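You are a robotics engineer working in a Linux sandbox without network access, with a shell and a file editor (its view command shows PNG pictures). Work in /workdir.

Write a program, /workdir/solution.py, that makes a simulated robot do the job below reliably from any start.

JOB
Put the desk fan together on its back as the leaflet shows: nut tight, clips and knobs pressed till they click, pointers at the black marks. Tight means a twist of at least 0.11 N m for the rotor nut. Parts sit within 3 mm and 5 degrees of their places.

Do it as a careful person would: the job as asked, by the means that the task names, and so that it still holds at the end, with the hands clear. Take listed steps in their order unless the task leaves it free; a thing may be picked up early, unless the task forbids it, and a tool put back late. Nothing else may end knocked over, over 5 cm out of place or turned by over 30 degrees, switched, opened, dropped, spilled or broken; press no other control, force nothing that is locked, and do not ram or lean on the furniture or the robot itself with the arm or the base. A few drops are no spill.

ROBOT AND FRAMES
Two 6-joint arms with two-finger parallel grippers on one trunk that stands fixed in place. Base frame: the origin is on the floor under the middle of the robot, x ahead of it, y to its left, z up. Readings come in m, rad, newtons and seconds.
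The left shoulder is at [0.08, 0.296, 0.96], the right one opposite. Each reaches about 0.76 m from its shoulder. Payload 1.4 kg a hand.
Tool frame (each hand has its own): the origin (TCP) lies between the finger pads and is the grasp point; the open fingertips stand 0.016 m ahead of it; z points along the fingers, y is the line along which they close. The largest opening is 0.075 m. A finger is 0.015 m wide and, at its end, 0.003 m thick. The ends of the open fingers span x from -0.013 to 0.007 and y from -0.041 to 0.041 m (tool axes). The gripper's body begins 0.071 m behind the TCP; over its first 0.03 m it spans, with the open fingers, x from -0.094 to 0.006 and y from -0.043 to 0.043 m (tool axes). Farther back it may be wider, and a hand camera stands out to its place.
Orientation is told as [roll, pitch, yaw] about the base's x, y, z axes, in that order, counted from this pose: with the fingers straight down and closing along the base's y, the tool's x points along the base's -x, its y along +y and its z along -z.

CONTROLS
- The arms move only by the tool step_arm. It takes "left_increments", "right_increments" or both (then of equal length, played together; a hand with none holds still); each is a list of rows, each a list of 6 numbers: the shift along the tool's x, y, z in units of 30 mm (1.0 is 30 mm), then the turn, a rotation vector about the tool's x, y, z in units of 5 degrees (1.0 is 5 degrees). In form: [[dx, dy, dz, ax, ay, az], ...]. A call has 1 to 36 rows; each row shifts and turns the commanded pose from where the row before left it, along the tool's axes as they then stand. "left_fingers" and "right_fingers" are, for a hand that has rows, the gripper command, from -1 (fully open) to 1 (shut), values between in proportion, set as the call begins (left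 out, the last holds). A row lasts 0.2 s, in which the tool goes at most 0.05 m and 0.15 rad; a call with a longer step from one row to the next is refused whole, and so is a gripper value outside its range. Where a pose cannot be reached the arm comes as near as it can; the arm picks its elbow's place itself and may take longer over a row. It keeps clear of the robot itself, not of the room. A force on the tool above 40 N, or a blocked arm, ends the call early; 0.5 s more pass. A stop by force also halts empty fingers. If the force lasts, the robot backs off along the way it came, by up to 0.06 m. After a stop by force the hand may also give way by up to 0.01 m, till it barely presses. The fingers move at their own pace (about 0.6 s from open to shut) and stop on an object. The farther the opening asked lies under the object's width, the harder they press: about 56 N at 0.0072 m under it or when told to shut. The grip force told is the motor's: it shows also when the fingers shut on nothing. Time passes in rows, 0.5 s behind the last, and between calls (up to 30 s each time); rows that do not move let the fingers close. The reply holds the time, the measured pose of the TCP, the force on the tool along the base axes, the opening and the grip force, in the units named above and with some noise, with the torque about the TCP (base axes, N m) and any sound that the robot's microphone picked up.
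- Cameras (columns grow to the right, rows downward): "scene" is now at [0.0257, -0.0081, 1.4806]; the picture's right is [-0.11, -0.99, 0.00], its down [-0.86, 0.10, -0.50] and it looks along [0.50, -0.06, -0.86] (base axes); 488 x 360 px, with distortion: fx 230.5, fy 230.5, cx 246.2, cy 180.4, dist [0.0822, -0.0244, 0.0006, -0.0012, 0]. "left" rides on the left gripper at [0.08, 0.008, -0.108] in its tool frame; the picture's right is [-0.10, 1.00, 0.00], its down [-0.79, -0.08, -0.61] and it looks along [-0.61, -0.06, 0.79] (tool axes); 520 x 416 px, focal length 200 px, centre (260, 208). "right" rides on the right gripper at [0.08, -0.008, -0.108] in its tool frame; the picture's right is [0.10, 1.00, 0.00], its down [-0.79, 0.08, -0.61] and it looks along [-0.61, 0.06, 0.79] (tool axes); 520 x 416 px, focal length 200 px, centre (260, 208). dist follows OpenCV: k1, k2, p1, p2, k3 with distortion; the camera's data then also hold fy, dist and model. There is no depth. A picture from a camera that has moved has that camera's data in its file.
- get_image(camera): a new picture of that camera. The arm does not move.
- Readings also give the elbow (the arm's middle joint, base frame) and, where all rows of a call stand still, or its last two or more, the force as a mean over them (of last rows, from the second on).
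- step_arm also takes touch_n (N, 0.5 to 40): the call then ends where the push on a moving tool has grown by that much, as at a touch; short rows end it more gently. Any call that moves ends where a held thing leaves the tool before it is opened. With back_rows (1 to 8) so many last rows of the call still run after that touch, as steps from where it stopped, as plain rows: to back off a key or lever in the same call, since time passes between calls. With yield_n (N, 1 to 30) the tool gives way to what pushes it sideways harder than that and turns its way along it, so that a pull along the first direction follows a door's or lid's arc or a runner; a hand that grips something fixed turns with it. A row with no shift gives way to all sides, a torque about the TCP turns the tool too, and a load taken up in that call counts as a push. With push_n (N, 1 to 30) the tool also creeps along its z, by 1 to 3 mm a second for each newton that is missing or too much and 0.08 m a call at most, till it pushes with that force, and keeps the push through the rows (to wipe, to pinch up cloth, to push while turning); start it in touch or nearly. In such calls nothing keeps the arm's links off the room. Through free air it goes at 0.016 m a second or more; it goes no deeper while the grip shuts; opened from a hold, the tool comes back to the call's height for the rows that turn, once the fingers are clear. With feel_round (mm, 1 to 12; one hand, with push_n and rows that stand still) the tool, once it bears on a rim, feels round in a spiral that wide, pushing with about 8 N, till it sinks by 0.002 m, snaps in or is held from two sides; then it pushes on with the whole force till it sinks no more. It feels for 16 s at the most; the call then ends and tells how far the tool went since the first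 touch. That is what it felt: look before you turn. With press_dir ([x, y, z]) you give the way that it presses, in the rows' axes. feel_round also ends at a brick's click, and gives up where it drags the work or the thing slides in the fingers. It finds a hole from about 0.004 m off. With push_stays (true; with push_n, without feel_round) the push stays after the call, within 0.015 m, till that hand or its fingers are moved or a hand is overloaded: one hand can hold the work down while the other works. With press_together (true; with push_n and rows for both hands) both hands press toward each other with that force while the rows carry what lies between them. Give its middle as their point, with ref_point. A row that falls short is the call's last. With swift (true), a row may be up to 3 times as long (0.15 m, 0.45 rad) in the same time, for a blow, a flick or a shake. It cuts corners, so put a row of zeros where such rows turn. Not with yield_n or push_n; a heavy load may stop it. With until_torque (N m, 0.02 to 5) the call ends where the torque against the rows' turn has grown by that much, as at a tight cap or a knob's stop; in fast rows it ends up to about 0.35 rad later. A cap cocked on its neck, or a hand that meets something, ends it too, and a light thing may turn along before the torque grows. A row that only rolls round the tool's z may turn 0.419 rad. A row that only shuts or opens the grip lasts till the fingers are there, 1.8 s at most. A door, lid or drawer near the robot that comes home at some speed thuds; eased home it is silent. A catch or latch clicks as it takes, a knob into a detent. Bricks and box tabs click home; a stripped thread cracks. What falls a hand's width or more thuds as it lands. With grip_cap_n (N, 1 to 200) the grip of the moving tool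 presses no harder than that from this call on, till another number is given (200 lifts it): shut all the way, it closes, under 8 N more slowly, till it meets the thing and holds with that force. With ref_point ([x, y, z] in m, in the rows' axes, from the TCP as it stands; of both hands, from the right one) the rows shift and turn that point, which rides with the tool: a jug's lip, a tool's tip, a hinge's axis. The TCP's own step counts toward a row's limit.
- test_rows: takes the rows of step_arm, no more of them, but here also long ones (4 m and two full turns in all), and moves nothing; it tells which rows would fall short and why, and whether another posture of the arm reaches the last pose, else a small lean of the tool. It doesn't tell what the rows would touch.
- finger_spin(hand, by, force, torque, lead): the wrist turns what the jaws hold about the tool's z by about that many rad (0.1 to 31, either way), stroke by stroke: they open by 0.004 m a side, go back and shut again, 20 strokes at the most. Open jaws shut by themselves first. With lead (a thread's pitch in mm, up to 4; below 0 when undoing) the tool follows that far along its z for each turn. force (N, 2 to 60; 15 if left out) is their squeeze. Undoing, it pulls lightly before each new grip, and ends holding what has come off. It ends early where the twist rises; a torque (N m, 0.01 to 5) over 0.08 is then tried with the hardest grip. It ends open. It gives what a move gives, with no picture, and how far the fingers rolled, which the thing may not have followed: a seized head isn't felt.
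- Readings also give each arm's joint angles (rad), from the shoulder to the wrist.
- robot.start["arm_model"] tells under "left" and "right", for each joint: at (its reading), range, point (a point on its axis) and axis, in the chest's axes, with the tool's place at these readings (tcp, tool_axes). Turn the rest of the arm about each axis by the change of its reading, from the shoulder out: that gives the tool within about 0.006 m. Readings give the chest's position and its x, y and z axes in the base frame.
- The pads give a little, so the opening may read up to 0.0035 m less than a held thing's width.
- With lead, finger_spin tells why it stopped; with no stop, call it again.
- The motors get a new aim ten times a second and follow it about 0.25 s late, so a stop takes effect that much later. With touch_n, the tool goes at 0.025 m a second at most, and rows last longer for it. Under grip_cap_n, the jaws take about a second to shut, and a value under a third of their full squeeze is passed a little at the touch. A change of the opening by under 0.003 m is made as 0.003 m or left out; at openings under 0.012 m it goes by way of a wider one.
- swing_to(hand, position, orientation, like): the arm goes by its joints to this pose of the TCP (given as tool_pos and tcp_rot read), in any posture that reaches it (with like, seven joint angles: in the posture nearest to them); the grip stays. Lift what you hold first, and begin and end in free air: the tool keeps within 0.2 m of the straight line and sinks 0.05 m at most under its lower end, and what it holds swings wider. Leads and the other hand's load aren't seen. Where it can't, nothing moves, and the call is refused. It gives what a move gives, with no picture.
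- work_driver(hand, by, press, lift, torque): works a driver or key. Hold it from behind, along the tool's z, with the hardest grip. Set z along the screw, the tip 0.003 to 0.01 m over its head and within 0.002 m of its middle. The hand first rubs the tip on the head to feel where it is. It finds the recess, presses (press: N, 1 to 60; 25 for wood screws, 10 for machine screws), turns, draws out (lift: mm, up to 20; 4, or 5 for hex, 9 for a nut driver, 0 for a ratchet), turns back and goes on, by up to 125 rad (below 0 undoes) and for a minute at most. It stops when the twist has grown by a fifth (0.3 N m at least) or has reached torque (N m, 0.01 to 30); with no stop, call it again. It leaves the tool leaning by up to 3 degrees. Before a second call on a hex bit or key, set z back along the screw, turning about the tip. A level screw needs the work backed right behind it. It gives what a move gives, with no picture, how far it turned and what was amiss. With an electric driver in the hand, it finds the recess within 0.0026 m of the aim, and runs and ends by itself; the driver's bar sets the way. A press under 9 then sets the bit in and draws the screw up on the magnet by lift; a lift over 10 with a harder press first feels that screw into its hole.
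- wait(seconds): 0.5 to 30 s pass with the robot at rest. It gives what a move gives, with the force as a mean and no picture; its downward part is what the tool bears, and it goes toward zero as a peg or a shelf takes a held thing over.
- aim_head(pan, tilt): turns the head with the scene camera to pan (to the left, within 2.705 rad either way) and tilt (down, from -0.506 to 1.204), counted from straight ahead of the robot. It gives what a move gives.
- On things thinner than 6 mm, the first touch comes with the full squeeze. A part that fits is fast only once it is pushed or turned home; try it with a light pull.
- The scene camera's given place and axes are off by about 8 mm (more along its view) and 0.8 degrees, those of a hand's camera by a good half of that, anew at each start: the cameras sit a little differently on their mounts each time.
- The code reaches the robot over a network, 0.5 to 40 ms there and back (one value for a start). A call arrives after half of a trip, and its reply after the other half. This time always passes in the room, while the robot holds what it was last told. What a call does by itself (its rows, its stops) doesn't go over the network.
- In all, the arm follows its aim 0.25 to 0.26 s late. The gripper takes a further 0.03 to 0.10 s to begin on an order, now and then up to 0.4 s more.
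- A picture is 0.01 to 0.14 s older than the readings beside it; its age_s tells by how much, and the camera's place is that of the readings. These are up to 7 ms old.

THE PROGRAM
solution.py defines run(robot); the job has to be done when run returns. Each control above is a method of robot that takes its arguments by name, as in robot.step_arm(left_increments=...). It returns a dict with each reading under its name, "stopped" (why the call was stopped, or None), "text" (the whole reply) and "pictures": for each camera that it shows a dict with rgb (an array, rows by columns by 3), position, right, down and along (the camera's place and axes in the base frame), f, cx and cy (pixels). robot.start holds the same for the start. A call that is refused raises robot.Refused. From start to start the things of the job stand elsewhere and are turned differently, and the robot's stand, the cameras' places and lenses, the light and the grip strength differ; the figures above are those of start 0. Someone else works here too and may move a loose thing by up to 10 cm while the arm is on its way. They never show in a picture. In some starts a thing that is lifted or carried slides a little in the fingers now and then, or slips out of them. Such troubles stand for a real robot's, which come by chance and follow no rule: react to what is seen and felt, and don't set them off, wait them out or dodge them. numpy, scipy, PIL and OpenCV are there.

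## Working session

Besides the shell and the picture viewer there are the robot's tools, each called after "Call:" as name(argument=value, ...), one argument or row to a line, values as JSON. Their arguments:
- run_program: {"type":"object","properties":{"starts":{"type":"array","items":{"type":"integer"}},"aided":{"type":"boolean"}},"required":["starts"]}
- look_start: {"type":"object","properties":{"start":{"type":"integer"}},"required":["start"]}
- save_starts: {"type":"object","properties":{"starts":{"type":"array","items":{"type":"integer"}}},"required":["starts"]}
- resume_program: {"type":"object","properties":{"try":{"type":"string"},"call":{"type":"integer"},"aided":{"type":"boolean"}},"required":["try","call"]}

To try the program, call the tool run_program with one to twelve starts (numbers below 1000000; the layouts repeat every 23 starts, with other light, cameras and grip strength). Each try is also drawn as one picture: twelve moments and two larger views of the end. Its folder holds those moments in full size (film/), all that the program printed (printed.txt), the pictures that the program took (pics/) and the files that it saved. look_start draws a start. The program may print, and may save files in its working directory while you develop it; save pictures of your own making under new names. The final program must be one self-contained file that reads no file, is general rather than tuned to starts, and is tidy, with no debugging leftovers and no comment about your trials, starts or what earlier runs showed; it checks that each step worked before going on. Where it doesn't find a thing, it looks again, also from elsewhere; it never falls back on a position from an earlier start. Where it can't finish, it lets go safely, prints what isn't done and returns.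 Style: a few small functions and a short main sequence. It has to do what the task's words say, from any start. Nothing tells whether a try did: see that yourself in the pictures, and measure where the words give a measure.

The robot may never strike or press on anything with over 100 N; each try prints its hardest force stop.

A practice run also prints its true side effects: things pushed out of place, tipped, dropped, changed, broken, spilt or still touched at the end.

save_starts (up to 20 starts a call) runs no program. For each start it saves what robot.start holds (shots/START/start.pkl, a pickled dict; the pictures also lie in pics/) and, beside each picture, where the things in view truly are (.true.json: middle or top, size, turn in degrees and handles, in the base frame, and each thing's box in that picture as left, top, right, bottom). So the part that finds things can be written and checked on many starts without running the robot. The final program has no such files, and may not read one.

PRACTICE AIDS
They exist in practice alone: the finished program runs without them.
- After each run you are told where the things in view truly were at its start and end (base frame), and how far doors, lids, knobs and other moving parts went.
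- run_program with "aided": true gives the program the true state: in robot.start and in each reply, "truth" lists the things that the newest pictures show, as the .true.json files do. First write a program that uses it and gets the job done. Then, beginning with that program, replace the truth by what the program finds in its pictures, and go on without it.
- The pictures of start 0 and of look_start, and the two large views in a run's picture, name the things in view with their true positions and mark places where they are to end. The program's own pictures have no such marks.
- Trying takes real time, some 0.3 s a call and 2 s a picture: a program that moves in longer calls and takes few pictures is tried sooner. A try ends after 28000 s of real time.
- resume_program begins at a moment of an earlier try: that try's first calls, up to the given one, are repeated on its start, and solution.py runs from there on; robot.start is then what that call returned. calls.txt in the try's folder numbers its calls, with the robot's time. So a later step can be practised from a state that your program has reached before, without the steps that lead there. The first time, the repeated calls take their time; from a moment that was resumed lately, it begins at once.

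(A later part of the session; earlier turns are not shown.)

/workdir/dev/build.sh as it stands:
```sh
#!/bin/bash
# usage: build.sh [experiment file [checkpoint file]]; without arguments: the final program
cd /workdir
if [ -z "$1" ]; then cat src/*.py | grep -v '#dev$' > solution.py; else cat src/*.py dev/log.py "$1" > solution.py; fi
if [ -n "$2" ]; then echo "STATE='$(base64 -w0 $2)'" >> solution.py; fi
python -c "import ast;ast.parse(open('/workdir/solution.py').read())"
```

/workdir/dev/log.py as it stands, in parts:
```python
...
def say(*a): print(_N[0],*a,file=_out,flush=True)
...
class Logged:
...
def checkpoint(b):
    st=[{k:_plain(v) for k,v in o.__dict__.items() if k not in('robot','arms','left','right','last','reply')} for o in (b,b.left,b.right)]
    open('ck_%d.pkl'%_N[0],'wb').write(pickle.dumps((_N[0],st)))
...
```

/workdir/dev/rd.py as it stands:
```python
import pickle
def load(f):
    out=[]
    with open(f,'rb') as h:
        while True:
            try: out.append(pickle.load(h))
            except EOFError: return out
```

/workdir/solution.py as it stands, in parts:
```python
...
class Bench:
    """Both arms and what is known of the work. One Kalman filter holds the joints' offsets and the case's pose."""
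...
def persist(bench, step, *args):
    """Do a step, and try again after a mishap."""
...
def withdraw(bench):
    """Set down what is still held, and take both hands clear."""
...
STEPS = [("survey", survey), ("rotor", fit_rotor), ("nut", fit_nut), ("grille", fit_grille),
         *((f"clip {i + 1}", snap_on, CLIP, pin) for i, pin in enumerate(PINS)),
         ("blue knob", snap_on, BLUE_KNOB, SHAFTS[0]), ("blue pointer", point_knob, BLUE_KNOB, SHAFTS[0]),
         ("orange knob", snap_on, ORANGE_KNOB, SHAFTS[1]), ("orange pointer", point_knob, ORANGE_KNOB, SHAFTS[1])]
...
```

Call:
run_program(
  starts=[20,21,22,731204,918377,250061,604519,88412,999983,410777,5309,123456],
)

```text
start 20: the program ran to its end; ended at 837 s after 526 calls; force stops 0; side effects: none; picture: runs/044_start20/film.png
truly, at the start (base frame, m): fan rotor middle [0.649, 0.161, 0.76], turned -90.0 degrees; front grille middle [0.645, -0.27, 0.758], turned -90.0 degrees; rotor nut middle [0.535, 0.1, 0.755], turned 180.0 degrees; grille clip middle [0.51, -0.2, 0.754], turned 180.0 degrees; grille clip middle [0.495, -0.265, 0.754], turned 180.0 degrees; grille clip middle [0.493, -0.372, 0.752], turned 20.0 degrees; grille clip middle [0.49, 0.16, 0.754], turned 180.0 degrees; speed knob middle [0.535, 0.225, 0.756], turned -55.0 degrees; timer knob middle [0.438, 0.243, 0.753], turned -86.0 degrees; desk fan case middle [0.595, -0.05, 0.786], turned -90.0 degrees; drying board middle [0.595, -0.05, 0.744], turned -90.0 degrees; yellow t-shirt middle [0.593, 0.41, 0.792], its own corners (two of the hem, then the upper outer ends) [[0.704, 0.435, 0.795], [0.701, 0.36, 0.789], [0.621, 0.343, 0.791], [0.624, 0.473, 0.792]], the middle of its top edge [0.705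, 0.412, 0.791], 27% lying open
truly, at the end (base frame, m): fan rotor middle [0.528, -0.038, 0.782], turned 1.0 degrees; front grille middle [0.524, -0.037, 0.82], turned -59.0 degrees; rotor nut middle [0.524, -0.037, 0.802], turned -118.0 degrees; grille clip middle [0.452, 0.031, 0.822], turned -148.0 degrees; grille clip middle [0.455, -0.109, 0.822], turned -163.0 degrees; grille clip middle [0.595, -0.105, 0.822], turned 55.0 degrees; grille clip middle [0.592, 0.034, 0.822], turned -163.0 degrees; speed knob middle [0.476, 0.084, 0.824], turned 3.0 degrees; timer knob middle [0.566, 0.086, 0.824], turned 0.0 degrees; yellow t-shirt middle [0.593, 0.41, 0.792], its own corners (two of the hem, then the upper outer ends) [[0.704, 0.435, 0.795], [0.701, 0.36, 0.789], [0.621, 0.343, 0.791], [0.624, 0.473, 0.792]], the middle of its top edge [0.705, 0.412, 0.791], 27% lying open; folded t-shirt middle [0.613, 0.402, 0.771], turned -89.0 degrees; folded t-shirt middle [0.611, 0.405, 0.75], turned -91.0 degrees
truly, parts that move: room door lever turns from 0 (shut) to 40 (open) degrees: -0 at the start, -0 to -0 on the way, -0 at the end
The fan is put together.

start 21: the program ran to its end; ended at 784 s after 487 calls; force stops 0; side effects: none; picture: runs/044_start21/film.png
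truly, at the start (base frame, m): fan rotor middle [0.649, 0.111, 0.76], turned -90.0 degrees; front grille middle [0.645, -0.32, 0.758], turned -90.0 degrees; rotor nut middle [0.535, 0.05, 0.755], turned 180.0 degrees; grille clip middle [0.51, -0.25, 0.754], turned 180.0 degrees; grille clip middle [0.495, -0.315, 0.754], turned 180.0 degrees; grille clip middle [0.509, -0.411, 0.754], turned -150.0 degrees; grille clip middle [0.49, 0.11, 0.754], turned 180.0 degrees; speed knob middle [0.535, 0.175, 0.756], turned -55.0 degrees; timer knob middle [0.475, 0.175, 0.756], turned -55.0 degrees; desk fan case middle [0.595, -0.1, 0.786], turned -90.0 degrees; drying board middle [0.595, -0.1, 0.744], turned -90.0 degrees
truly, at the end (base frame, m): fan rotor middle [0.521, -0.09, 0.782], turned -2.0 degrees; front grille middle [0.517, -0.089, 0.82], turned -59.0 degrees; rotor nut middle [0.518, -0.089, 0.802], turned -105.0 degrees; grille clip middle [0.449, -0.16, 0.822], turned -160.0 degrees; grille clip middle [0.587, -0.018, 0.822], turned -150.0 degrees; grille clip middle [0.589, -0.158, 0.822], turned -118.0 degrees; grille clip middle [0.447, -0.02, 0.822], turned 151.0 degrees; speed knob middle [0.471, 0.032, 0.824], turned 1.0 degrees; timer knob middle [0.561, 0.034, 0.824], turned -1.0 degrees; yellow t-shirt middle [0.593, 0.36, 0.792], its own corners (two of the hem, then the upper outer ends) [[0.704, 0.385, 0.795], [0.7, 0.31, 0.789], [0.621, 0.293, 0.791], [0.624, 0.423, 0.792]], the middle of its top edge [0.705, 0.362, 0.791], 27% lying open; folded t-shirt middle [0.613, 0.352, 0.771], turned -89.0 degrees; folded t-shirt middle [0.611, 0.355, 0.75], turned -91.0 degrees; desk fan case middle [0.517, -0.064, 0.786], turned 1.0 degrees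; drying board middle [0.595, -0.1, 0.744], turned -90.0 degrees
truly, parts that move: room door lever turns from 0 (shut) to 40 (open) degrees: -0 at the start, -0 to -0 on the way, -0 at the end
The fan is put together.

start 22: the program ran to its end; ended at 800 s after 490 calls; force stops 0; side effects: none; picture: runs/044_start22/film.png
truly, at the start (base frame, m): fan rotor middle [0.649, 0.261, 0.76], turned -90.0 degrees; front grille middle [0.645, -0.17, 0.758], turned -90.0 degrees; rotor nut middle [0.535, 0.2, 0.755], turned -180.0 degrees; grille clip middle [0.51, -0.1, 0.754], turned -180.0 degrees; grille clip middle [0.502, -0.243, 0.754], turned -4.0 degrees; grille clip middle [0.611, -0.33, 0.746], turned 100.0 degrees; grille clip middle [0.49, 0.26, 0.754], turned -180.0 degrees; speed knob middle [0.535, 0.325, 0.756], turned -55.0 degrees; timer knob middle [0.447, 0.354, 0.756], turned 101.0 degrees; room door lever middle [0.339, -0.634, 1.021], turned to -0.0 degrees (shut 0.0, open 40.0); desk fan case middle [0.595, 0.05, 0.786], turned -90.0 degrees; drying board middle [0.595, 0.05, 0.744], turned -90.0 degrees; yellow t-shirt middle [0.593, 0.51, 0.792], its own corners (two of the hem, then the upper outer ends) [[0.703, 0.536, 0.795], [0.7, 0.46, 0.789], [0.621, 0.443, 0.791], [0.624, 0.573, 0.792]], the middle of its top edge [0.705, 0.512, 0.791], 27% lying open
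truly, at the end (base frame, m): fan rotor middle [0.529, 0.055, 0.782], turned -2.0 degrees; front grille middle [0.525, 0.055, 0.82], turned -61.0 degrees; rotor nut middle [0.525, 0.055, 0.802], turned -122.0 degrees; grille clip middle [0.456, 0.126, 0.822], turned -157.0 degrees; grille clip middle [0.454, -0.014, 0.822], turned 24.0 degrees; grille clip middle [0.594, -0.016, 0.822], turned 128.0 degrees; grille clip middle [0.596, 0.124, 0.822], turned 162.0 degrees; speed knob middle [0.482, 0.178, 0.824], turned 1.0 degrees; timer knob middle [0.572, 0.177, 0.824], turned 1.0 degrees; room door lever middle [0.339, -0.634, 1.021], turned to -0.0 degrees (shut 0.0, open 40.0); yellow t-shirt middle [0.593, 0.51, 0.792], its own corners (two of the hem, then the upper outer ends) [[0.703, 0.536, 0.795], [0.7, 0.46, 0.789], [0.621, 0.443, 0.791], [0.624, 0.573, 0.792]], the middle of its top edge [0.705, 0.512, 0.791], 27% lying open; folded t-shirt middle [0.613, 0.502, 0.771], turned -89.0 degrees; desk fan case middle [0.526, 0.08, 0.786], turned -1.0 degrees; folded t-shirt middle [0.611, 0.505, 0.75], turned -91.0 degrees
truly, parts that move: room door lever turns from 0 (shut) to 40 (open) degrees: -0 at the start, -0 to -0 on the way, -0 at the end
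The fan is put together.

start 731204: the program ran to its end; ended at 847 s after 545 calls; force stops 0; side effects: none; picture: runs/044_start731204/film.png
truly, at the start (base frame, m): fan rotor middle [0.649, 0.161, 0.76], turned -90.0 degrees; front grille middle [0.645, -0.27, 0.758], turned -90.0 degrees; rotor nut middle [0.535, 0.1, 0.755], turned -180.0 degrees; grille clip middle [0.51, -0.2, 0.754], turned -180.0 degrees; grille clip middle [0.495, -0.265, 0.754], turned -180.0 degrees; grille clip middle [0.567, -0.394, 0.746], turned -75.0 degrees; grille clip middle [0.49, 0.16, 0.754], turned -180.0 degrees; speed knob middle [0.535, 0.225, 0.756], turned -55.0 degrees; timer knob middle [0.487, 0.262, 0.756], turned -174.0 degrees; room door lever middle [0.339, -0.734, 1.021], turned to -0.0 degrees (shut 0.0, open 40.0); yellow t-shirt middle [0.593, 0.41, 0.792], its own corners (two of the hem, then the upper outer ends) [[0.703, 0.436, 0.795], [0.7, 0.36, 0.789], [0.621, 0.343, 0.791], [0.624, 0.473, 0.792]], the middle of its top edge [0.705, 0.412, 0.791], 27% lying open; folded t-shirt middle [0.613, 0.402, 0.771], turned -89.0 degrees; folded t-shirt middle [0.611, 0.405, 0.75], turned -91.0 degrees; desk fan case middle [0.595, -0.05, 0.786], turned -90.0 degrees
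truly, at the end (base frame, m): fan rotor middle [0.518, -0.03, 0.782], turned 0.0 degrees; front grille middle [0.514, -0.03, 0.82], turned -60.0 degrees; rotor nut middle [0.514, -0.029, 0.802], turned -104.0 degrees; grille clip middle [0.444, 0.04, 0.822], turned -150.0 degrees; grille clip middle [0.444, -0.1, 0.822], turned -163.0 degrees; grille clip middle [0.584, -0.099, 0.822], turned -45.0 degrees; grille clip middle [0.584, 0.041, 0.822], turned 171.0 degrees; speed knob middle [0.469, 0.092, 0.824], turned 0.0 degrees; timer knob middle [0.559, 0.093, 0.824], turned 1.0 degrees; yellow t-shirt middle [0.593, 0.41, 0.792], its own corners (two of the hem, then the upper outer ends) [[0.703, 0.436, 0.795], [0.7, 0.36, 0.789], [0.621, 0.343, 0.791], [0.624, 0.473, 0.792]], the middle of its top edge [0.705, 0.412, 0.791], 27% lying open; folded t-shirt middle [0.613, 0.402, 0.771], turned -89.0 degrees; folded t-shirt middle [0.611, 0.405, 0.75], turned -91.0 degrees; desk fan case middle [0.514, -0.004, 0.786], turned 0.0 degrees
truly, parts that move: room door lever turns from 0 (shut) to 40 (open) degrees: -0 at the start, -0 to -0 on the way, -0 at the end
Trying again: the clip isn't where it was.
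The fan is put together.

start 918377: the program ran to its end; ended at 928 s after 538 calls; force stops 0; side effects: none; picture: runs/044_start918377/film.png
truly, at the start (base frame, m): fan rotor middle [0.649, 0.211, 0.76], turned -90.0 degrees; front grille middle [0.645, -0.22, 0.758], turned -90.0 degrees; rotor nut middle [0.535, 0.15, 0.755], turned 180.0 degrees; grille clip middle [0.51, -0.15, 0.754], turned 180.0 degrees; grille clip middle [0.506, -0.292, 0.754], turned 151.0 degrees; grille clip middle [0.592, -0.388, 0.746], turned 60.0 degrees; grille clip middle [0.49, 0.21, 0.754], turned 180.0 degrees; speed knob middle [0.535, 0.275, 0.756], turned -55.0 degrees; timer knob middle [0.452, 0.295, 0.756], turned -154.0 degrees; room door lever middle [0.338, -0.684, 1.021], turned to -0.0 degrees (shut 0.0, open 40.0); yellow t-shirt middle [0.593, 0.46, 0.792], its own corners (two of the hem, then the upper outer ends) [[0.704, 0.485, 0.795], [0.701, 0.41, 0.789], [0.621, 0.393, 0.791], [0.624, 0.523, 0.792]], the middle of its top edge [0.705, 0.462, 0.791], 27% lying open; folded t-shirt middle [0.613, 0.452, 0.771], turned -89.0 degrees; folded t-shirt middle [0.611, 0.455, 0.75], turned -91.0 degrees
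truly, at the end (base frame, m): fan rotor middle [0.529, 0.012, 0.782], turned 0.0 degrees; front grille middle [0.525, 0.013, 0.82], turned -60.0 degrees; rotor nut middle [0.526, 0.013, 0.802], turned -101.0 degrees; grille clip middle [0.456, 0.083, 0.822], turned -148.0 degrees; grille clip middle [0.456, -0.057, 0.822], turned -176.0 degrees; grille clip middle [0.596, -0.058, 0.822], turned 93.0 degrees; grille clip middle [0.596, 0.082, 0.822], turned -150.0 degrees; speed knob middle [0.481, 0.135, 0.824], turned 1.0 degrees; timer knob middle [0.571, 0.135, 0.824], turned -1.0 degrees; yellow t-shirt middle [0.593, 0.46, 0.792], its own corners (two of the hem, then the upper outer ends) [[0.704, 0.485, 0.795], [0.701, 0.41, 0.789], [0.621, 0.393, 0.791], [0.624, 0.523, 0.792]], the middle of its top edge [0.705, 0.462, 0.791], 27% lying open; folded t-shirt middle [0.613, 0.452, 0.771], turned -89.0 degrees; folded t-shirt middle [0.611, 0.455, 0.75], turned -91.0 degrees; desk fan case middle [0.526, 0.038, 0.786], turned 0.0 degrees
truly, parts that move: room door lever turns from 0 (shut) to 40 (open) degrees: -0 at the start, -0 to -0 on the way, -0 at the end
Trying again: the orange knob isn't where it was.
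The fan is put together.

start 250061: the program ran to its end; ended at 858 s after 551 calls; force stops 0; side effects: none; picture: runs/044_start250061/film.png
truly, at the start (base frame, m): fan rotor middle [0.649, 0.211, 0.76], turned -90.0 degrees; front grille middle [0.645, -0.22, 0.758], turned -90.0 degrees; rotor nut middle [0.535, 0.15, 0.755], turned 180.0 degrees; grille clip middle [0.51, -0.15, 0.754], turned 180.0 degrees; grille clip middle [0.495, -0.215, 0.754], turned 180.0 degrees; grille clip middle [0.488, -0.294, 0.754], turned 37.0 degrees; grille clip middle [0.49, 0.21, 0.754], turned 180.0 degrees; speed knob middle [0.535, 0.275, 0.756], turned -55.0 degrees; timer knob middle [0.474, 0.311, 0.756], turned -73.0 degrees; yellow t-shirt middle [0.593, 0.46, 0.792], its own corners (two of the hem, then the upper outer ends) [[0.704, 0.485, 0.795], [0.701, 0.41, 0.789], [0.621, 0.393, 0.791], [0.624, 0.523, 0.792]], the middle of its top edge [0.705, 0.462, 0.791], 27% lying open; folded t-shirt middle [0.613, 0.452, 0.771], turned -89.0 degrees; folded t-shirt middle [0.611, 0.455, 0.75], turned -91.0 degrees; desk fan case middle [0.595, 0.0, 0.786], turned -90.0 degrees
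truly, at the end (base frame, m): fan rotor middle [0.521, 0.007, 0.782], turned -114.0 degrees; front grille middle [0.523, 0.01, 0.82], turned -60.0 degrees; rotor nut middle [0.524, 0.01, 0.802], turned -119.0 degrees; grille clip middle [0.454, 0.08, 0.822], turned -151.0 degrees; grille clip middle [0.593, -0.06, 0.822], turned -163.0 degrees; grille clip middle [0.453, -0.06, 0.822], turned 67.0 degrees; grille clip middle [0.594, 0.08, 0.822], turned 164.0 degrees; speed knob middle [0.479, 0.132, 0.824], turned 1.0 degrees; timer knob middle [0.569, 0.132, 0.824], turned -1.0 degrees; yellow t-shirt middle [0.593, 0.46, 0.792], its own corners (two of the hem, then the upper outer ends) [[0.704, 0.485, 0.795], [0.701, 0.41, 0.789], [0.621, 0.393, 0.791], [0.624, 0.523, 0.792]], the middle of its top edge [0.705, 0.462, 0.791], 27% lying open; folded t-shirt middle [0.613, 0.452, 0.771], turned -89.0 degrees; folded t-shirt middle [0.611, 0.455, 0.75], turned -91.0 degrees; desk fan case middle [0.524, 0.035, 0.786], turned 0.0 degrees
The fan is put together.

start 604519: the program ran to its end; ended at 906 s after 547 calls; force stops 0; side effects: none; picture: runs/044_start604519/film.png
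truly, at the start (base frame, m): fan rotor middle [0.649, 0.211, 0.76], turned -90.0 degrees; front grille middle [0.645, -0.22, 0.758], turned -90.0 degrees; rotor nut middle [0.535, 0.15, 0.755], turned -180.0 degrees; grille clip middle [0.51, -0.15, 0.754], turned -180.0 degrees; grille clip middle [0.506, -0.292, 0.754], turned 151.0 degrees; grille clip middle [0.592, -0.388, 0.746], turned 60.0 degrees; grille clip middle [0.49, 0.21, 0.754], turned -180.0 degrees; speed knob middle [0.535, 0.275, 0.756], turned -55.0 degrees; timer knob middle [0.452, 0.295, 0.756], turned -154.0 degrees; room door lever middle [0.339, -0.684, 1.021], turned to -0.0 degrees (shut 0.0, open 40.0); yellow t-shirt middle [0.593, 0.46, 0.792], its own corners (two of the hem, then the upper outer ends) [[0.703, 0.486, 0.795], [0.7, 0.41, 0.789], [0.621, 0.393, 0.791], [0.624, 0.523, 0.792]], the middle of its top edge [0.705, 0.462, 0.791], 27% lying open; folded t-shirt middle [0.613, 0.452, 0.771], turned -89.0 degrees; folded t-shirt middle [0.611, 0.455, 0.75], turned -91.0 degrees; desk fan case middle [0.595, 0.0, 0.786], turned -90.0 degrees; drying board middle [0.595, 0.0, 0.744], turned -90.0 degrees
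truly, at the end (base frame, m): fan rotor middle [0.531, 0.01, 0.782], turned -1.0 degrees; front grille middle [0.528, 0.01, 0.82], turned -60.0 degrees; rotor nut middle [0.528, 0.011, 0.802], turned -101.0 degrees; grille clip middle [0.458, 0.081, 0.822], turned -148.0 degrees; grille clip middle [0.458, -0.059, 0.822], turned -177.0 degrees; grille clip middle [0.598, -0.059, 0.822], turned 94.0 degrees; grille clip middle [0.598, 0.081, 0.822], turned -133.0 degrees; speed knob middle [0.483, 0.133, 0.824], turned 1.0 degrees; timer knob middle [0.573, 0.133, 0.824], turned 0.0 degrees; yellow t-shirt middle [0.593, 0.46, 0.792], its own corners (two of the hem, then the upper outer ends) [[0.703, 0.486, 0.795], [0.7, 0.41, 0.789], [0.621, 0.393, 0.791], [0.624, 0.523, 0.792]], the middle of its top edge [0.705, 0.462, 0.791], 27% lying open; folded t-shirt middle [0.613, 0.452, 0.771], turned -89.0 degrees; folded t-shirt middle [0.611, 0.455, 0.75], turned -91.0 degrees; desk fan case middle [0.528, 0.036, 0.786], turned 0.0 degrees
truly, parts that move: room door lever turns from 0 (shut) to 40 (open) degrees: -0 at the start, -0 to -0 on the way, -0 at the end
The fan is put together.

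start 88412: the program ran to its end; ended at 815 s after 530 calls; force stops 0; side effects: none; picture: runs/044_start88412/film.png
truly, at the start (base frame, m): fan rotor middle [0.649, 0.261, 0.76], turned -90.0 degrees; front grille middle [0.645, -0.17, 0.758], turned -90.0 degrees; rotor nut middle [0.535, 0.2, 0.755], turned 180.0 degrees; grille clip middle [0.51, -0.1, 0.754], turned 180.0 degrees; grille clip middle [0.495, -0.165, 0.754], turned 180.0 degrees; grille clip middle [0.515, -0.271, 0.752], turned 2.0 degrees; grille clip middle [0.49, 0.26, 0.754], turned 180.0 degrees; speed knob middle [0.535, 0.325, 0.756], turned -55.0 degrees; timer knob middle [0.475, 0.325, 0.756], turned -55.0 degrees; room door lever middle [0.338, -0.634, 1.021], turned to -0.0 degrees (shut 0.0, open 40.0); yellow t-shirt middle [0.593, 0.51, 0.792], its own corners (two of the hem, then the upper outer ends) [[0.704, 0.535, 0.795], [0.701, 0.46, 0.789], [0.621, 0.443, 0.791], [0.624, 0.573, 0.792]], the middle of its top edge [0.705, 0.512, 0.791], 27% lying open; desk fan case middle [0.595, 0.05, 0.786], turned -90.0 degrees
truly, at the end (base frame, m): fan rotor middle [0.53, 0.051, 0.782], turned -2.0 degrees; front grille middle [0.526, 0.052, 0.82], turned -62.0 degrees; rotor nut middle [0.527, 0.052, 0.802], turned -107.0 degrees; grille clip middle [0.459, 0.125, 0.822], turned -158.0 degrees; grille clip middle [0.454, -0.015, 0.822], turned -167.0 degrees; grille clip middle [0.594, -0.02, 0.822], turned 32.0 degrees; grille clip middle [0.599, 0.12, 0.822], turned 161.0 degrees; speed knob middle [0.486, 0.176, 0.824], turned -1.0 degrees; timer knob middle [0.576, 0.173, 0.824], turned -3.0 degrees; room door lever middle [0.338,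 -0.634, 1.021], turned to -0.0 degrees (shut 0.0, open 40.0); yellow t-shirt middle [0.593, 0.51, 0.792], its own corners (two of the hem, then the upper outer ends) [[0.704, 0.535, 0.795], [0.701, 0.46, 0.789], [0.621, 0.443, 0.791], [0.624, 0.573, 0.792]], the middle of its top edge [0.705, 0.512, 0.791], 27% lying open; folded t-shirt middle [0.613, 0.502, 0.771], turned -89.0 degrees; desk fan case middle [0.528, 0.077, 0.786], turned -2.0 degrees; folded t-shirt middle [0.611, 0.505, 0.75], turned -91.0 degrees
truly, parts that move: room door lever turns from 0 (shut) to 40 (open) degrees: -0 at the start, -0 to -0 on the way, -0 at the end
The fan is put together.

start 999983: the program ran to its end; ended at 836 s after 521 calls; force stops 0; side effects: none; picture: runs/044_start999983/film.png
truly, at the start (base frame, m): fan rotor middle [0.649, 0.161, 0.76], turned -90.0 degrees; front grille middle [0.645, -0.27, 0.758], turned -90.0 degrees; rotor nut middle [0.535, 0.1, 0.755], turned 180.0 degrees; grille clip middle [0.51, -0.2, 0.754], turned 180.0 degrees; grille clip middle [0.495, -0.265, 0.754], turned 180.0 degrees; grille clip middle [0.535, -0.425, 0.746], turned -52.0 degrees; grille clip middle [0.49, 0.16, 0.754], turned 180.0 degrees; speed knob middle [0.535, 0.225, 0.756], turned -55.0 degrees; timer knob middle [0.475, 0.225, 0.756], turned -55.0 degrees; yellow t-shirt middle [0.593, 0.41, 0.792], its own corners (two of the hem, then the upper outer ends) [[0.704, 0.435, 0.795], [0.701, 0.36, 0.789], [0.621, 0.343, 0.791], [0.624, 0.473, 0.792]], the middle of its top edge [0.705, 0.412, 0.791], 27% lying open
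truly, at the end (base frame, m): fan rotor middle [0.526, -0.039, 0.782], turned 4.0 degrees; front grille middle [0.521, -0.039, 0.82], turned -56.0 degrees; rotor nut middle [0.522, -0.039, 0.802], turned -59.0 degrees; grille clip middle [0.448, 0.027, 0.822], turned -149.0 degrees; grille clip middle [0.457, -0.113, 0.822], turned -163.0 degrees; grille clip middle [0.596, -0.104, 0.822], turned -20.0 degrees; grille clip middle [0.587, 0.036, 0.822], turned 165.0 degrees; speed knob middle [0.469, 0.08, 0.824], turned 2.0 degrees; timer knob middle [0.559, 0.086, 0.824], turned 2.0 degrees; yellow t-shirt middle [0.593, 0.41, 0.792], its own corners (two of the hem, then the upper outer ends) [[0.704, 0.435, 0.795], [0.701, 0.36, 0.789], [0.621, 0.343, 0.791], [0.624, 0.473, 0.792]], the middle of its top edge [0.705, 0.412, 0.791], 27% lying open; folded t-shirt middle [0.613, 0.402, 0.771], turned -89.0 degrees; folded t-shirt middle [0.611, 0.405, 0.75], turned -91.0 degrees; desk fan case middle [0.52, -0.014, 0.786], turned 4.0 degrees
truly, parts that move: room door lever turns from 0 (shut) to 40 (open) degrees: -0 at the start, -0 to -0 on the way, -0 at the end
Trying again: the nut isn't in the fingers.
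Trying again: the nut isn't in the fingers.
The fan is put together.

start 410777: the program ran to its end; ended at 832 s after 517 calls; force stops 0; side effects: none; picture: runs/044_start410777/film.png
truly, at the start (base frame, m): fan rotor middle [0.649, 0.161, 0.76], turned -90.0 degrees; front grille middle [0.645, -0.27, 0.758], turned -90.0 degrees; rotor nut middle [0.535, 0.1, 0.755], turned 180.0 degrees; grille clip middle [0.51, -0.2, 0.754], turned 180.0 degrees; grille clip middle [0.495, -0.265, 0.754], turned 180.0 degrees; grille clip middle [0.494, -0.372, 0.752], turned 20.0 degrees; grille clip middle [0.49, 0.16, 0.754], turned 180.0 degrees; speed knob middle [0.535, 0.225, 0.756], turned -55.0 degrees; timer knob middle [0.438, 0.243, 0.753], turned -86.0 degrees; yellow t-shirt middle [0.593, 0.41, 0.792], its own corners (two of the hem, then the upper outer ends) [[0.703, 0.436, 0.795], [0.7, 0.36, 0.789], [0.621, 0.343, 0.791], [0.624, 0.473, 0.792]], the middle of its top edge [0.705, 0.412, 0.791], 27% lying open; folded t-shirt middle [0.613, 0.402, 0.771], turned -89.0 degrees; folded t-shirt middle [0.611, 0.405, 0.75], turned -91.0 degrees; desk fan case middle [0.595, -0.05, 0.786], turned -90.0 degrees; drying board middle [0.595, -0.05, 0.744], turned -90.0 degrees
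truly, at the end (base frame, m): fan rotor middle [0.521, -0.042, 0.782], turned 2.0 degrees; front grille middle [0.516, -0.041, 0.82], turned -58.0 degrees; rotor nut middle [0.517, -0.041, 0.802], turned -117.0 degrees; grille clip middle [0.445, 0.027, 0.822], turned -148.0 degrees; grille clip middle [0.45, -0.113, 0.822], turned -162.0 degrees; grille clip middle [0.59, -0.109, 0.822], turned 42.0 degrees; grille clip middle [0.585, 0.031, 0.822], turned 166.0 degrees; speed knob middle [0.468, 0.079, 0.824], turned 2.0 degrees; timer knob middle [0.558, 0.082, 0.824], turned 1.0 degrees; yellow t-shirt middle [0.593, 0.41, 0.792], its own corners (two of the hem, then the upper outer ends) [[0.703, 0.436, 0.795], [0.7, 0.36, 0.789], [0.621, 0.343, 0.791], [0.624, 0.473, 0.792]], the middle of its top edge [0.705, 0.412, 0.791], 27% lying open; folded t-shirt middle [0.613, 0.402, 0.771], turned -89.0 degrees; folded t-shirt middle [0.611, 0.405, 0.75], turned -91.0 degrees; desk fan case middle [0.516, -0.016, 0.786], turned 2.0 degrees
truly, parts that move: room door lever turns from 0 (shut) to 40 (open) degrees: -0 at the start, -0 to -0 on the way, -0 at the end
The fan is put together.

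start 5309: the program ran to its end; ended at 789 s after 498 calls; force stops 0; side effects: none; picture: runs/044_start5309/film.png
truly, at the start (base frame, m): fan rotor middle [0.649, 0.161, 0.76], turned -90.0 degrees; front grille middle [0.645, -0.27, 0.758], turned -90.0 degrees; rotor nut middle [0.535, 0.1, 0.755], turned -180.0 degrees; grille clip middle [0.51, -0.2, 0.754], turned -180.0 degrees; grille clip middle [0.495, -0.265, 0.754], turned -180.0 degrees; grille clip middle [0.623, -0.412, 0.746], turned -141.0 degrees; grille clip middle [0.49, 0.16, 0.754], turned -180.0 degrees; speed knob middle [0.545, 0.24, 0.756], turned -19.0 degrees; timer knob middle [0.475, 0.225, 0.756], turned -55.0 degrees; yellow t-shirt middle [0.593, 0.41, 0.792], its own corners (two of the hem, then the upper outer ends) [[0.703, 0.436, 0.795], [0.7, 0.36, 0.789], [0.621, 0.343, 0.791], [0.624, 0.473, 0.792]], the middle of its top edge [0.705, 0.412, 0.791], 27% lying open; folded t-shirt middle [0.613, 0.402, 0.771], turned -89.0 degrees; folded t-shirt middle [0.611, 0.405, 0.75], turned -91.0 degrees
truly, at the end (base frame, m): fan rotor middle [0.521, -0.034, 0.782], turned 5.0 degrees; front grille middle [0.517, -0.034, 0.82], turned -55.0 degrees; rotor nut middle [0.518, -0.033, 0.802], turned -118.0 degrees; grille clip middle [0.593, -0.097, 0.822], turned -163.0 degrees; grille clip middle [0.454, -0.109, 0.822], turned -162.0 degrees; grille clip middle [0.442, 0.03, 0.822], turned -80.0 degrees; grille clip middle [0.581, 0.042, 0.822], turned -164.0 degrees; speed knob middle [0.462, 0.084, 0.824], turned 6.0 degrees; timer knob middle [0.552, 0.092, 0.824], turned 4.0 degrees; yellow t-shirt middle [0.593, 0.41, 0.792], its own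 corners (two of the hem, then the upper outer ends) [[0.703, 0.436, 0.795], [0.7, 0.36, 0.789], [0.621, 0.343, 0.791], [0.624, 0.473, 0.792]], the middle of its top edge [0.705, 0.412, 0.791], 27% lying open; folded t-shirt middle [0.613, 0.402, 0.771], turned -89.0 degrees; folded t-shirt middle [0.611, 0.405, 0.75], turned -91.0 degrees; desk fan case middle [0.515, -0.009, 0.786], turned 5.0 degrees
truly, parts that move: room door lever turns from 0 (shut) to 40 (open) degrees: -0 at the start, -0 to -0 on the way, -0 at the end
Trying again: the blue knob isn't where it was.
The fan is put together.

start 123456: the program ran to its end; ended at 811 s after 496 calls; force stops 0; side effects: none; picture: runs/044_start123456/film.png
truly, at the start (base frame, m): fan rotor middle [0.649, 0.261, 0.76], turned -90.0 degrees; front grille middle [0.645, -0.17, 0.758], turned -90.0 degrees; rotor nut middle [0.535, 0.2, 0.755], turned 180.0 degrees; grille clip middle [0.51, -0.1, 0.754], turned 180.0 degrees; grille clip middle [0.495, -0.165, 0.754], turned 180.0 degrees; grille clip middle [0.547, -0.334, 0.746], turned -68.0 degrees; grille clip middle [0.49, 0.26, 0.754], turned 180.0 degrees; speed knob middle [0.522, 0.339, 0.756], turned -177.0 degrees; timer knob middle [0.451, 0.361, 0.756], turned 177.0 degrees; room door lever middle [0.338, -0.634, 1.021], turned to -0.0 degrees (shut 0.0, open 40.0); yellow t-shirt middle [0.593, 0.51, 0.792], its own corners (two of the hem, then the upper outer ends) [[0.704, 0.535, 0.795], [0.701, 0.46, 0.789], [0.621, 0.443, 0.791], [0.624, 0.573, 0.792]], the middle of its top edge [0.705, 0.512, 0.791], 27% lying open; desk fan case middle [0.595, 0.05, 0.786], turned -90.0 degrees; drying board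 middle [0.595, 0.05, 0.744], turned -90.0 degrees
truly, at the end (base frame, m): fan rotor middle [0.518, 0.049, 0.782], turned -6.0 degrees; front grille middle [0.515, 0.05, 0.82], turned -65.0 degrees; rotor nut middle [0.514, 0.05, 0.802], turned -126.0 degrees; grille clip middle [0.451, 0.126, 0.822], turned -162.0 degrees; grille clip middle [0.438, -0.013, 0.822], turned -171.0 degrees; grille clip middle [0.578, -0.026, 0.822], turned -44.0 degrees; grille clip middle [0.59, 0.114, 0.822], turned 157.0 degrees; speed knob middle [0.48, 0.176, 0.824], turned -4.0 degrees; timer knob middle [0.57, 0.168, 0.824], turned -5.0 degrees; room door lever middle [0.338, -0.634, 1.021], turned to -0.0 degrees (shut 0.0, open 40.0); yellow t-shirt middle [0.593, 0.51, 0.792], its own corners (two of the hem, then the upper outer ends) [[0.704, 0.535, 0.795], [0.701, 0.46, 0.789], [0.621, 0.443, 0.791], [0.624, 0.573, 0.792]], the middle of its top edge [0.705, 0.512, 0.791], 27% lying open; folded t-shirt middle [0.613, 0.502, 0.771], turned -89.0 degrees; desk fan case middle [0.517, 0.075, 0.786], turned -5.0 degrees; folded t-shirt middle [0.611, 0.505, 0.75], turned -91.0 degrees
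truly, parts that move: room door lever turns from 0 (shut) to 40 (open) degrees: -0 at the start, -0 to -0 on the way, -0 at the end
The fan is put together.
```

View /workdir/runs/044_start999983/film.png

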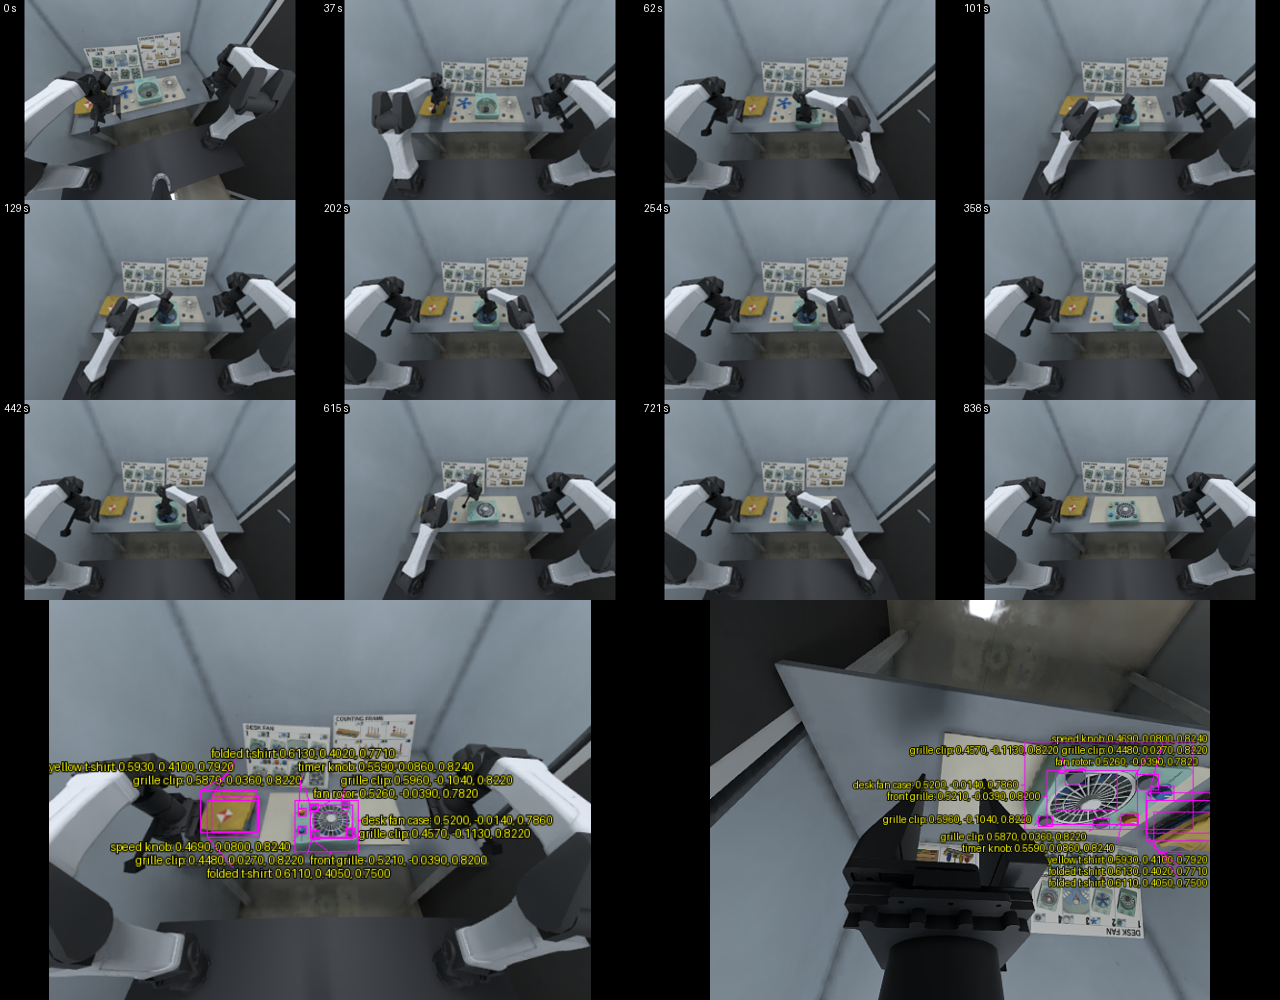

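```bash
cd /workdir; cat dev/pv.py; sed -n 55,150p runs/044_start999983/calls.txt | awk '{printf "%s:%s:%s ", $1,$2,$4} END{print ""}'; ls runs/044_start999983/pics | grep png | sed -n 14,60p | tr '\n' ' '
```

```text
# usage: pv.py run cols scale n1 n2 ...: the program's pictures, upright
import sys,cv2,numpy as np,glob
sys.path.insert(0,'/workdir/dev')
from rd import load
run=sorted(glob.glob('/workdir/runs/%s'%sys.argv[1]))[-1]; cols,sc=int(sys.argv[2]),float(sys.argv[3]); ims=[]
first=int(open(run+'/dbg.txt').readline().split()[0]); L=list(load(run+'/log.pkl'))
for n in sys.argv[4:]:
    (c,p),=L[int(n)-first][2]['pictures'].items(); im=np.ascontiguousarray(p['rgb'][:,:,::-1])
    im=cv2.resize(im if c=='scene' else im[::-1,::-1],(int(520*sc),int(416*sc)),interpolation=cv2.INTER_AREA); cv2.putText(im,n,(3,14),0,0.5,(0,255,255),1); ims.append(im)
while len(ims)%cols: ims.append(ims[0]*0)
cv2.imwrite('/workdir/v/a.png',np.vstack([np.hstack(ims[i:i+cols]) for i in range(0,len(ims),cols)]))
55:87.8:get_image 56:88.6:step_arm 57:88.6:get_image 58:90.0:step_arm 59:91.4:step_arm 60:91.4:get_image 61:91.6:get_image 62:95.7:step_arm 63:96.9:step_arm 64:96.9:get_image 65:98.3:step_arm 66:100.1:step_arm 67:101.2:step_arm 68:101.2:get_image 69:103.6:step_arm 70:105.6:step_arm 71:105.6:get_image 72:109.0:step_arm 73:113.6:step_arm 74:113.6:get_image 75:115.4:step_arm 76:116.8:step_arm 77:118.7:step_arm 78:121.1:step_arm 79:121.1:get_image 80:122.5:step_arm 81:122.5:get_image 82:123.5:step_arm 83:123.5:get_image 84:124.3:step_arm 85:124.3:get_image 86:125.2:step_arm 87:125.3:get_image 88:126.7:step_arm 89:127.8:step_arm 90:127.8:get_image 91:128.9:step_arm 92:129.7:step_arm 93:129.7:get_image 94:130.5:step_arm 95:130.5:get_image 96:131.3:step_arm 97:131.3:get_image 98:132.8:step_arm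 99:133.9:step_arm 100:133.9:get_image 101:139.8:step_arm 102:140.9:step_arm 103:142.3:step_arm 104:143.7:step_arm 105:146.0:step_arm 106:153.8:step_arm 107:154.6:swing_to 108:158.9:step_arm 109:160.1:step_arm 110:164.7:step_arm 111:164.7:get_image 112:166.2:step_arm 113:167.2:step_arm 114:168.3:step_arm 115:177.5:step_arm 116:178.6:step_arm 117:179.6:step_arm 118:180.7:step_arm 119:185.1:step_arm 120:189.7:step_arm 121:189.7:get_image 122:191.2:step_arm 123:192.6:step_arm 124:193.8:step_arm 125:202.1:step_arm 126:203.3:step_arm 127:204.2:step_arm 128:205.3:step_arm 129:209.7:step_arm 130:214.3:step_arm 131:214.3:get_image 132:215.8:step_arm 133:217.2:step_arm 134:218.5:step_arm 135:228.1:step_arm 136:229.2:step_arm 137:230.1:step_arm 138:231.3:step_arm 139:235.7:step_arm 140:240.3:step_arm 141:240.3:get_image 142:241.8:step_arm 143:242.7:step_arm 144:243.9:step_arm 145:251.4:step_arm 146:252.6:step_arm 147:253.7:step_arm 148:254.8:step_arm 149:259.2:step_arm 150:263.8:step_arm 
034_right.png 044_right.png 050_left.png 054_left.png 061_left.png 063_left.png 066_left.png 068_left.png 070_left.png 073_left.png 074_left.png 078_left.png 083_left.png 086_left.png 090_left.png 096_left.png 099_left.png 101_left.png 103_left.png 105_left.png 108_left.png 112_left.png 114_left.png 116_left.png 119_left.png 133_right.png 145_right.png 157_right.png 169_right.png 180_right.png 192_right.png 203_right.png 215_right.png 226_right.png 237_right.png 248_right.png 258_right.png 260_right.png 262_right.png 271_right.png 276_right.png 287_right.png 297_right.png 307_right.png 310_right.png 323_right.png 333_right.png 
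```

```bash
cd /workdir && sed -n 195,300p runs/044_start999983/calls.txt | awk '{printf "%s:%s:%s ", $1,$2,substr($4,1,3)} END{print ""}'; python - <<'EOF'
import cv2,numpy as np
ims=[]
for n in (237,248,258,260,262,271,276,287,297,307,310,323):
    im=cv2.imread('/workdir/runs/044_start999983/pics/%03d_right.png'%n)[::-1,::-1]
    im=np.ascontiguousarray(im[90:360,90:430]); cv2.putText(im,str(n),(3,14),0,0.5,(0,255,255),1); ims.append(im)
cv2.imwrite('/workdir/v/a.png',np.vstack([np.hstack(ims[i:i+4]) for i in range(0,12,4)]))
EOF
```

```text
195:374.3:ste 196:375.5:ste 197:376.5:ste 198:377.6:ste 199:382.1:ste 200:386.7:ste 201:386.7:get 202:388.3:ste 203:389.2:ste 204:390.3:ste 205:397.5:ste 206:398.6:ste 207:399.6:ste 208:400.7:ste 209:405.1:ste 210:409.7:ste 211:409.8:get 212:411.3:ste 213:412.1:ste 214:412.9:ste 215:413.9:ste 216:415.0:ste 217:416.1:ste 218:417.2:ste 219:418.9:ste 220:418.9:get 221:422.4:ste 222:422.4:get 223:423.4:ste 224:423.5:get 225:424.9:ste 226:425.8:ste 227:427.1:ste 228:427.9:ste 229:428.6:ste 230:429.8:ste 231:430.7:ste 232:432.0:ste 233:432.1:get 234:436.3:ste 235:437.6:ste 236:442.4:ste 237:442.4:get 238:444.2:ste 239:445.1:ste 240:446.3:ste 241:454.7:ste 242:455.8:ste 243:456.7:ste 244:457.9:ste 245:462.4:ste 246:466.9:ste 247:467.0:get 248:468.4:ste 249:469.4:ste 250:470.5:ste 251:478.5:ste 252:479.6:ste 253:480.5:ste 254:481.7:ste 255:486.2:ste 256:490.8:ste 257:490.8:get 258:492.5:ste 259:493.4:ste 260:494.4:ste 261:495.3:ste 262:496.6:ste 263:497.8:ste 264:498.9:ste 265:500.6:ste 266:500.7:get 267:506.2:ste 268:511.0:ste 269:511.0:get 270:512.9:ste 271:513.8:ste 272:514.8:ste 273:515.9:ste 274:519.2:ste 275:519.9:swi 276:521.0:ste 277:522.0:ste 278:523.2:ste 279:526.0:ste 280:526.7:ste 281:526.8:get 282:528.4:ste 283:529.8:ste 284:531.0:ste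 285:531.9:ste 286:533.0:ste 287:534.0:ste 288:535.1:ste 289:536.3:ste 290:537.0:ste 291:537.0:get 292:539.0:ste 293:541.2:ste 294:541.2:get 295:542.2:ste 296:542.2:get 297:543.9:ste 298:544.8:ste 299:552.6:ste 300:553.7:ste 
```

View /workdir/v/a.png

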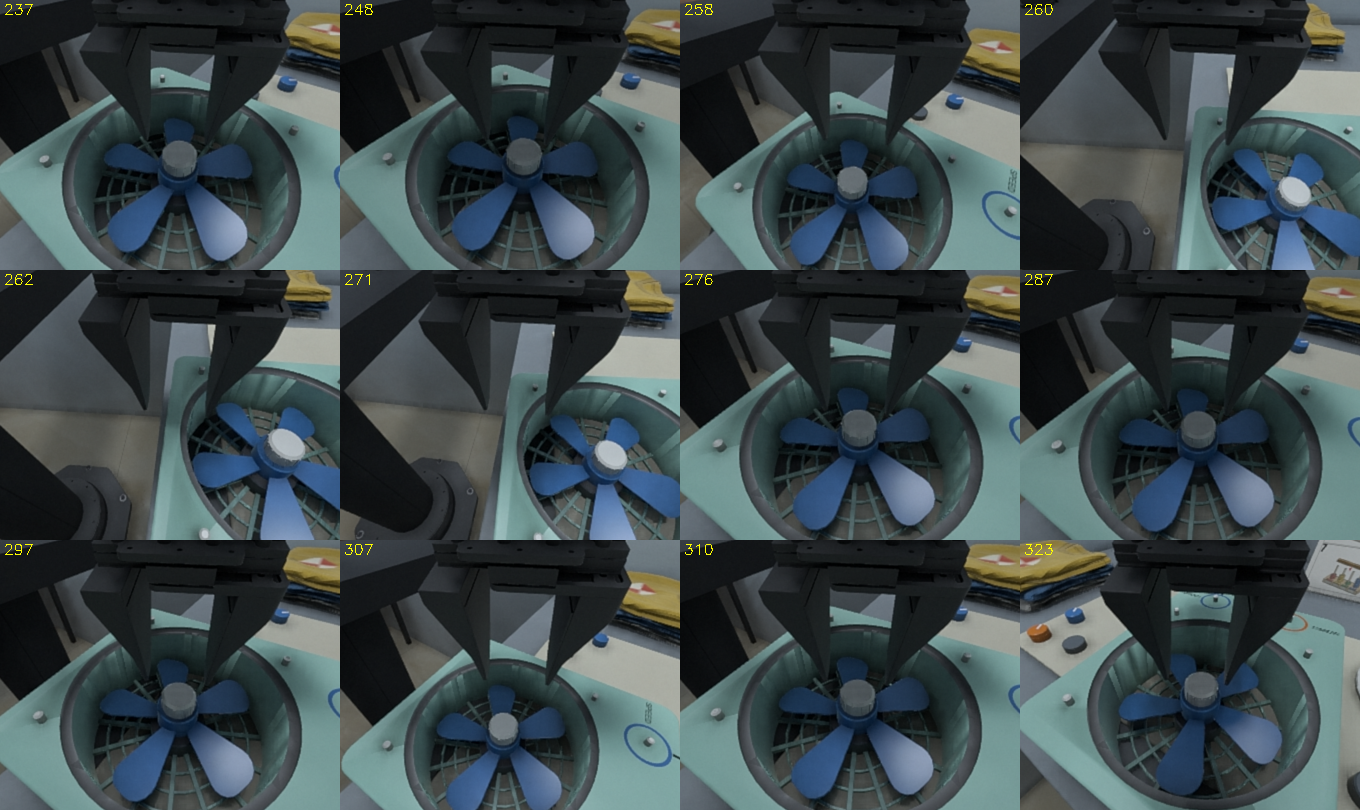

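```bash
cd /workdir && cp solution.py solution_final_044.py && rm -rf src_044 && cp -r src src_044 && cat > dev/nutonly.py <<'EOF'
def run(robot):
    robot=Logged(robot); bench=Bench(robot)
    for i,(name,*step) in list(enumerate(STEPS))[:3]:
        bench.step=i; checkpoint(bench); say('=====',name)
        persist(bench,*step)
    withdraw(bench)
EOF
dev/build.sh dev/nutonly.py; cat dev/tl.py
```

```text
# usage: tl.py run from to [name]: timeline of calls with poses and the true place of a thing
exec(open('/workdir/dev/env.py').read())
run=sorted(glob.glob('/workdir/runs/%s'%sys.argv[1]))[-1]; a,b=int(sys.argv[2]),int(sys.argv[3]); name=sys.argv[4] if len(sys.argv)>4 else None
first=int(open(run+'/dbg.txt').readline().split()[0])
last=None
for i,(n,k,r,_) in enumerate(load(run+'/log.pkl')):
    i+=first
    if not a<=i<=b: continue
    s=''
    if n=='get_image': s=k['camera']
    else:
        side=k.get('hand') or ('left' if 'left_increments' in k else 'right')
        s='%s %s rot%s gap%.4f F%s'%(side[0],(np.array(r[side+'_tool_pos'])*1000).round().astype(int),np.degrees(r[side+'_tcp_rot']).round().astype(int),r[side+'_finger_gap'],np.round(r[side+'_force']).astype(int))
    t=[(x['centre'],x['yaw'],x.get('tilt')) for x in r.get('truth') or [] if name and name in x['name'] and 'centre' in x]
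    print(i,n[:5],s,r.get('heard') or '',(r.get('stopped') or '')[-60:],t if t and t!=last else ''); last=t or last
```

Call:
run_program(
  starts=[999983],
  aided=true,
)

```text
start 999983: the program ran to its end; ended at 524 s after 288 calls; force stops 0; side effects: none; picture: runs/045_start999983/film.png
truly, at the start (base frame, m): fan rotor middle [0.649, 0.161, 0.76], turned -90.0 degrees; front grille middle [0.645, -0.27, 0.758], turned -90.0 degrees; rotor nut middle [0.535, 0.1, 0.755], turned 180.0 degrees; grille clip middle [0.51, -0.2, 0.754], turned 180.0 degrees; grille clip middle [0.495, -0.265, 0.754], turned 180.0 degrees; grille clip middle [0.535, -0.425, 0.746], turned -52.0 degrees; grille clip middle [0.49, 0.16, 0.754], turned 180.0 degrees; speed knob middle [0.535, 0.225, 0.756], turned -55.0 degrees; timer knob middle [0.475, 0.225, 0.756], turned -55.0 degrees; yellow t-shirt middle [0.593, 0.41, 0.792], its own corners (two of the hem, then the upper outer ends) [[0.704, 0.435, 0.795], [0.701, 0.36, 0.789], [0.621, 0.343, 0.791], [0.624, 0.473, 0.792]], the middle of its top edge [0.705, 0.412, 0.791], 27% lying open
truly, at the end (base frame, m): fan rotor middle [0.482, -0.053, 0.782], turned -149.0 degrees; front grille middle [0.644, -0.271, 0.758], turned -90.0 degrees; rotor nut middle [0.486, -0.052, 0.802], turned 139.0 degrees; grille clip middle [0.509, -0.201, 0.754], turned 180.0 degrees; grille clip middle [0.494, -0.266, 0.754], turned 180.0 degrees; grille clip middle [0.535, -0.425, 0.746], turned -52.0 degrees; grille clip middle [0.489, 0.159, 0.754], turned 180.0 degrees; speed knob middle [0.534, 0.224, 0.756], turned -55.0 degrees; timer knob middle [0.474, 0.224, 0.756], turned -55.0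 degrees; yellow t-shirt middle [0.593, 0.41, 0.792], its own corners (two of the hem, then the upper outer ends) [[0.704, 0.435, 0.795], [0.701, 0.36, 0.789], [0.621, 0.343, 0.791], [0.624, 0.473, 0.792]], the middle of its top edge [0.705, 0.412, 0.791], 27% lying open; folded t-shirt middle [0.613, 0.402, 0.771], turned -89.0 degrees; folded t-shirt middle [0.611, 0.405, 0.75], turned -91.0 degrees; desk fan case middle [0.51, -0.056, 0.786], turned -99.0 degrees
```

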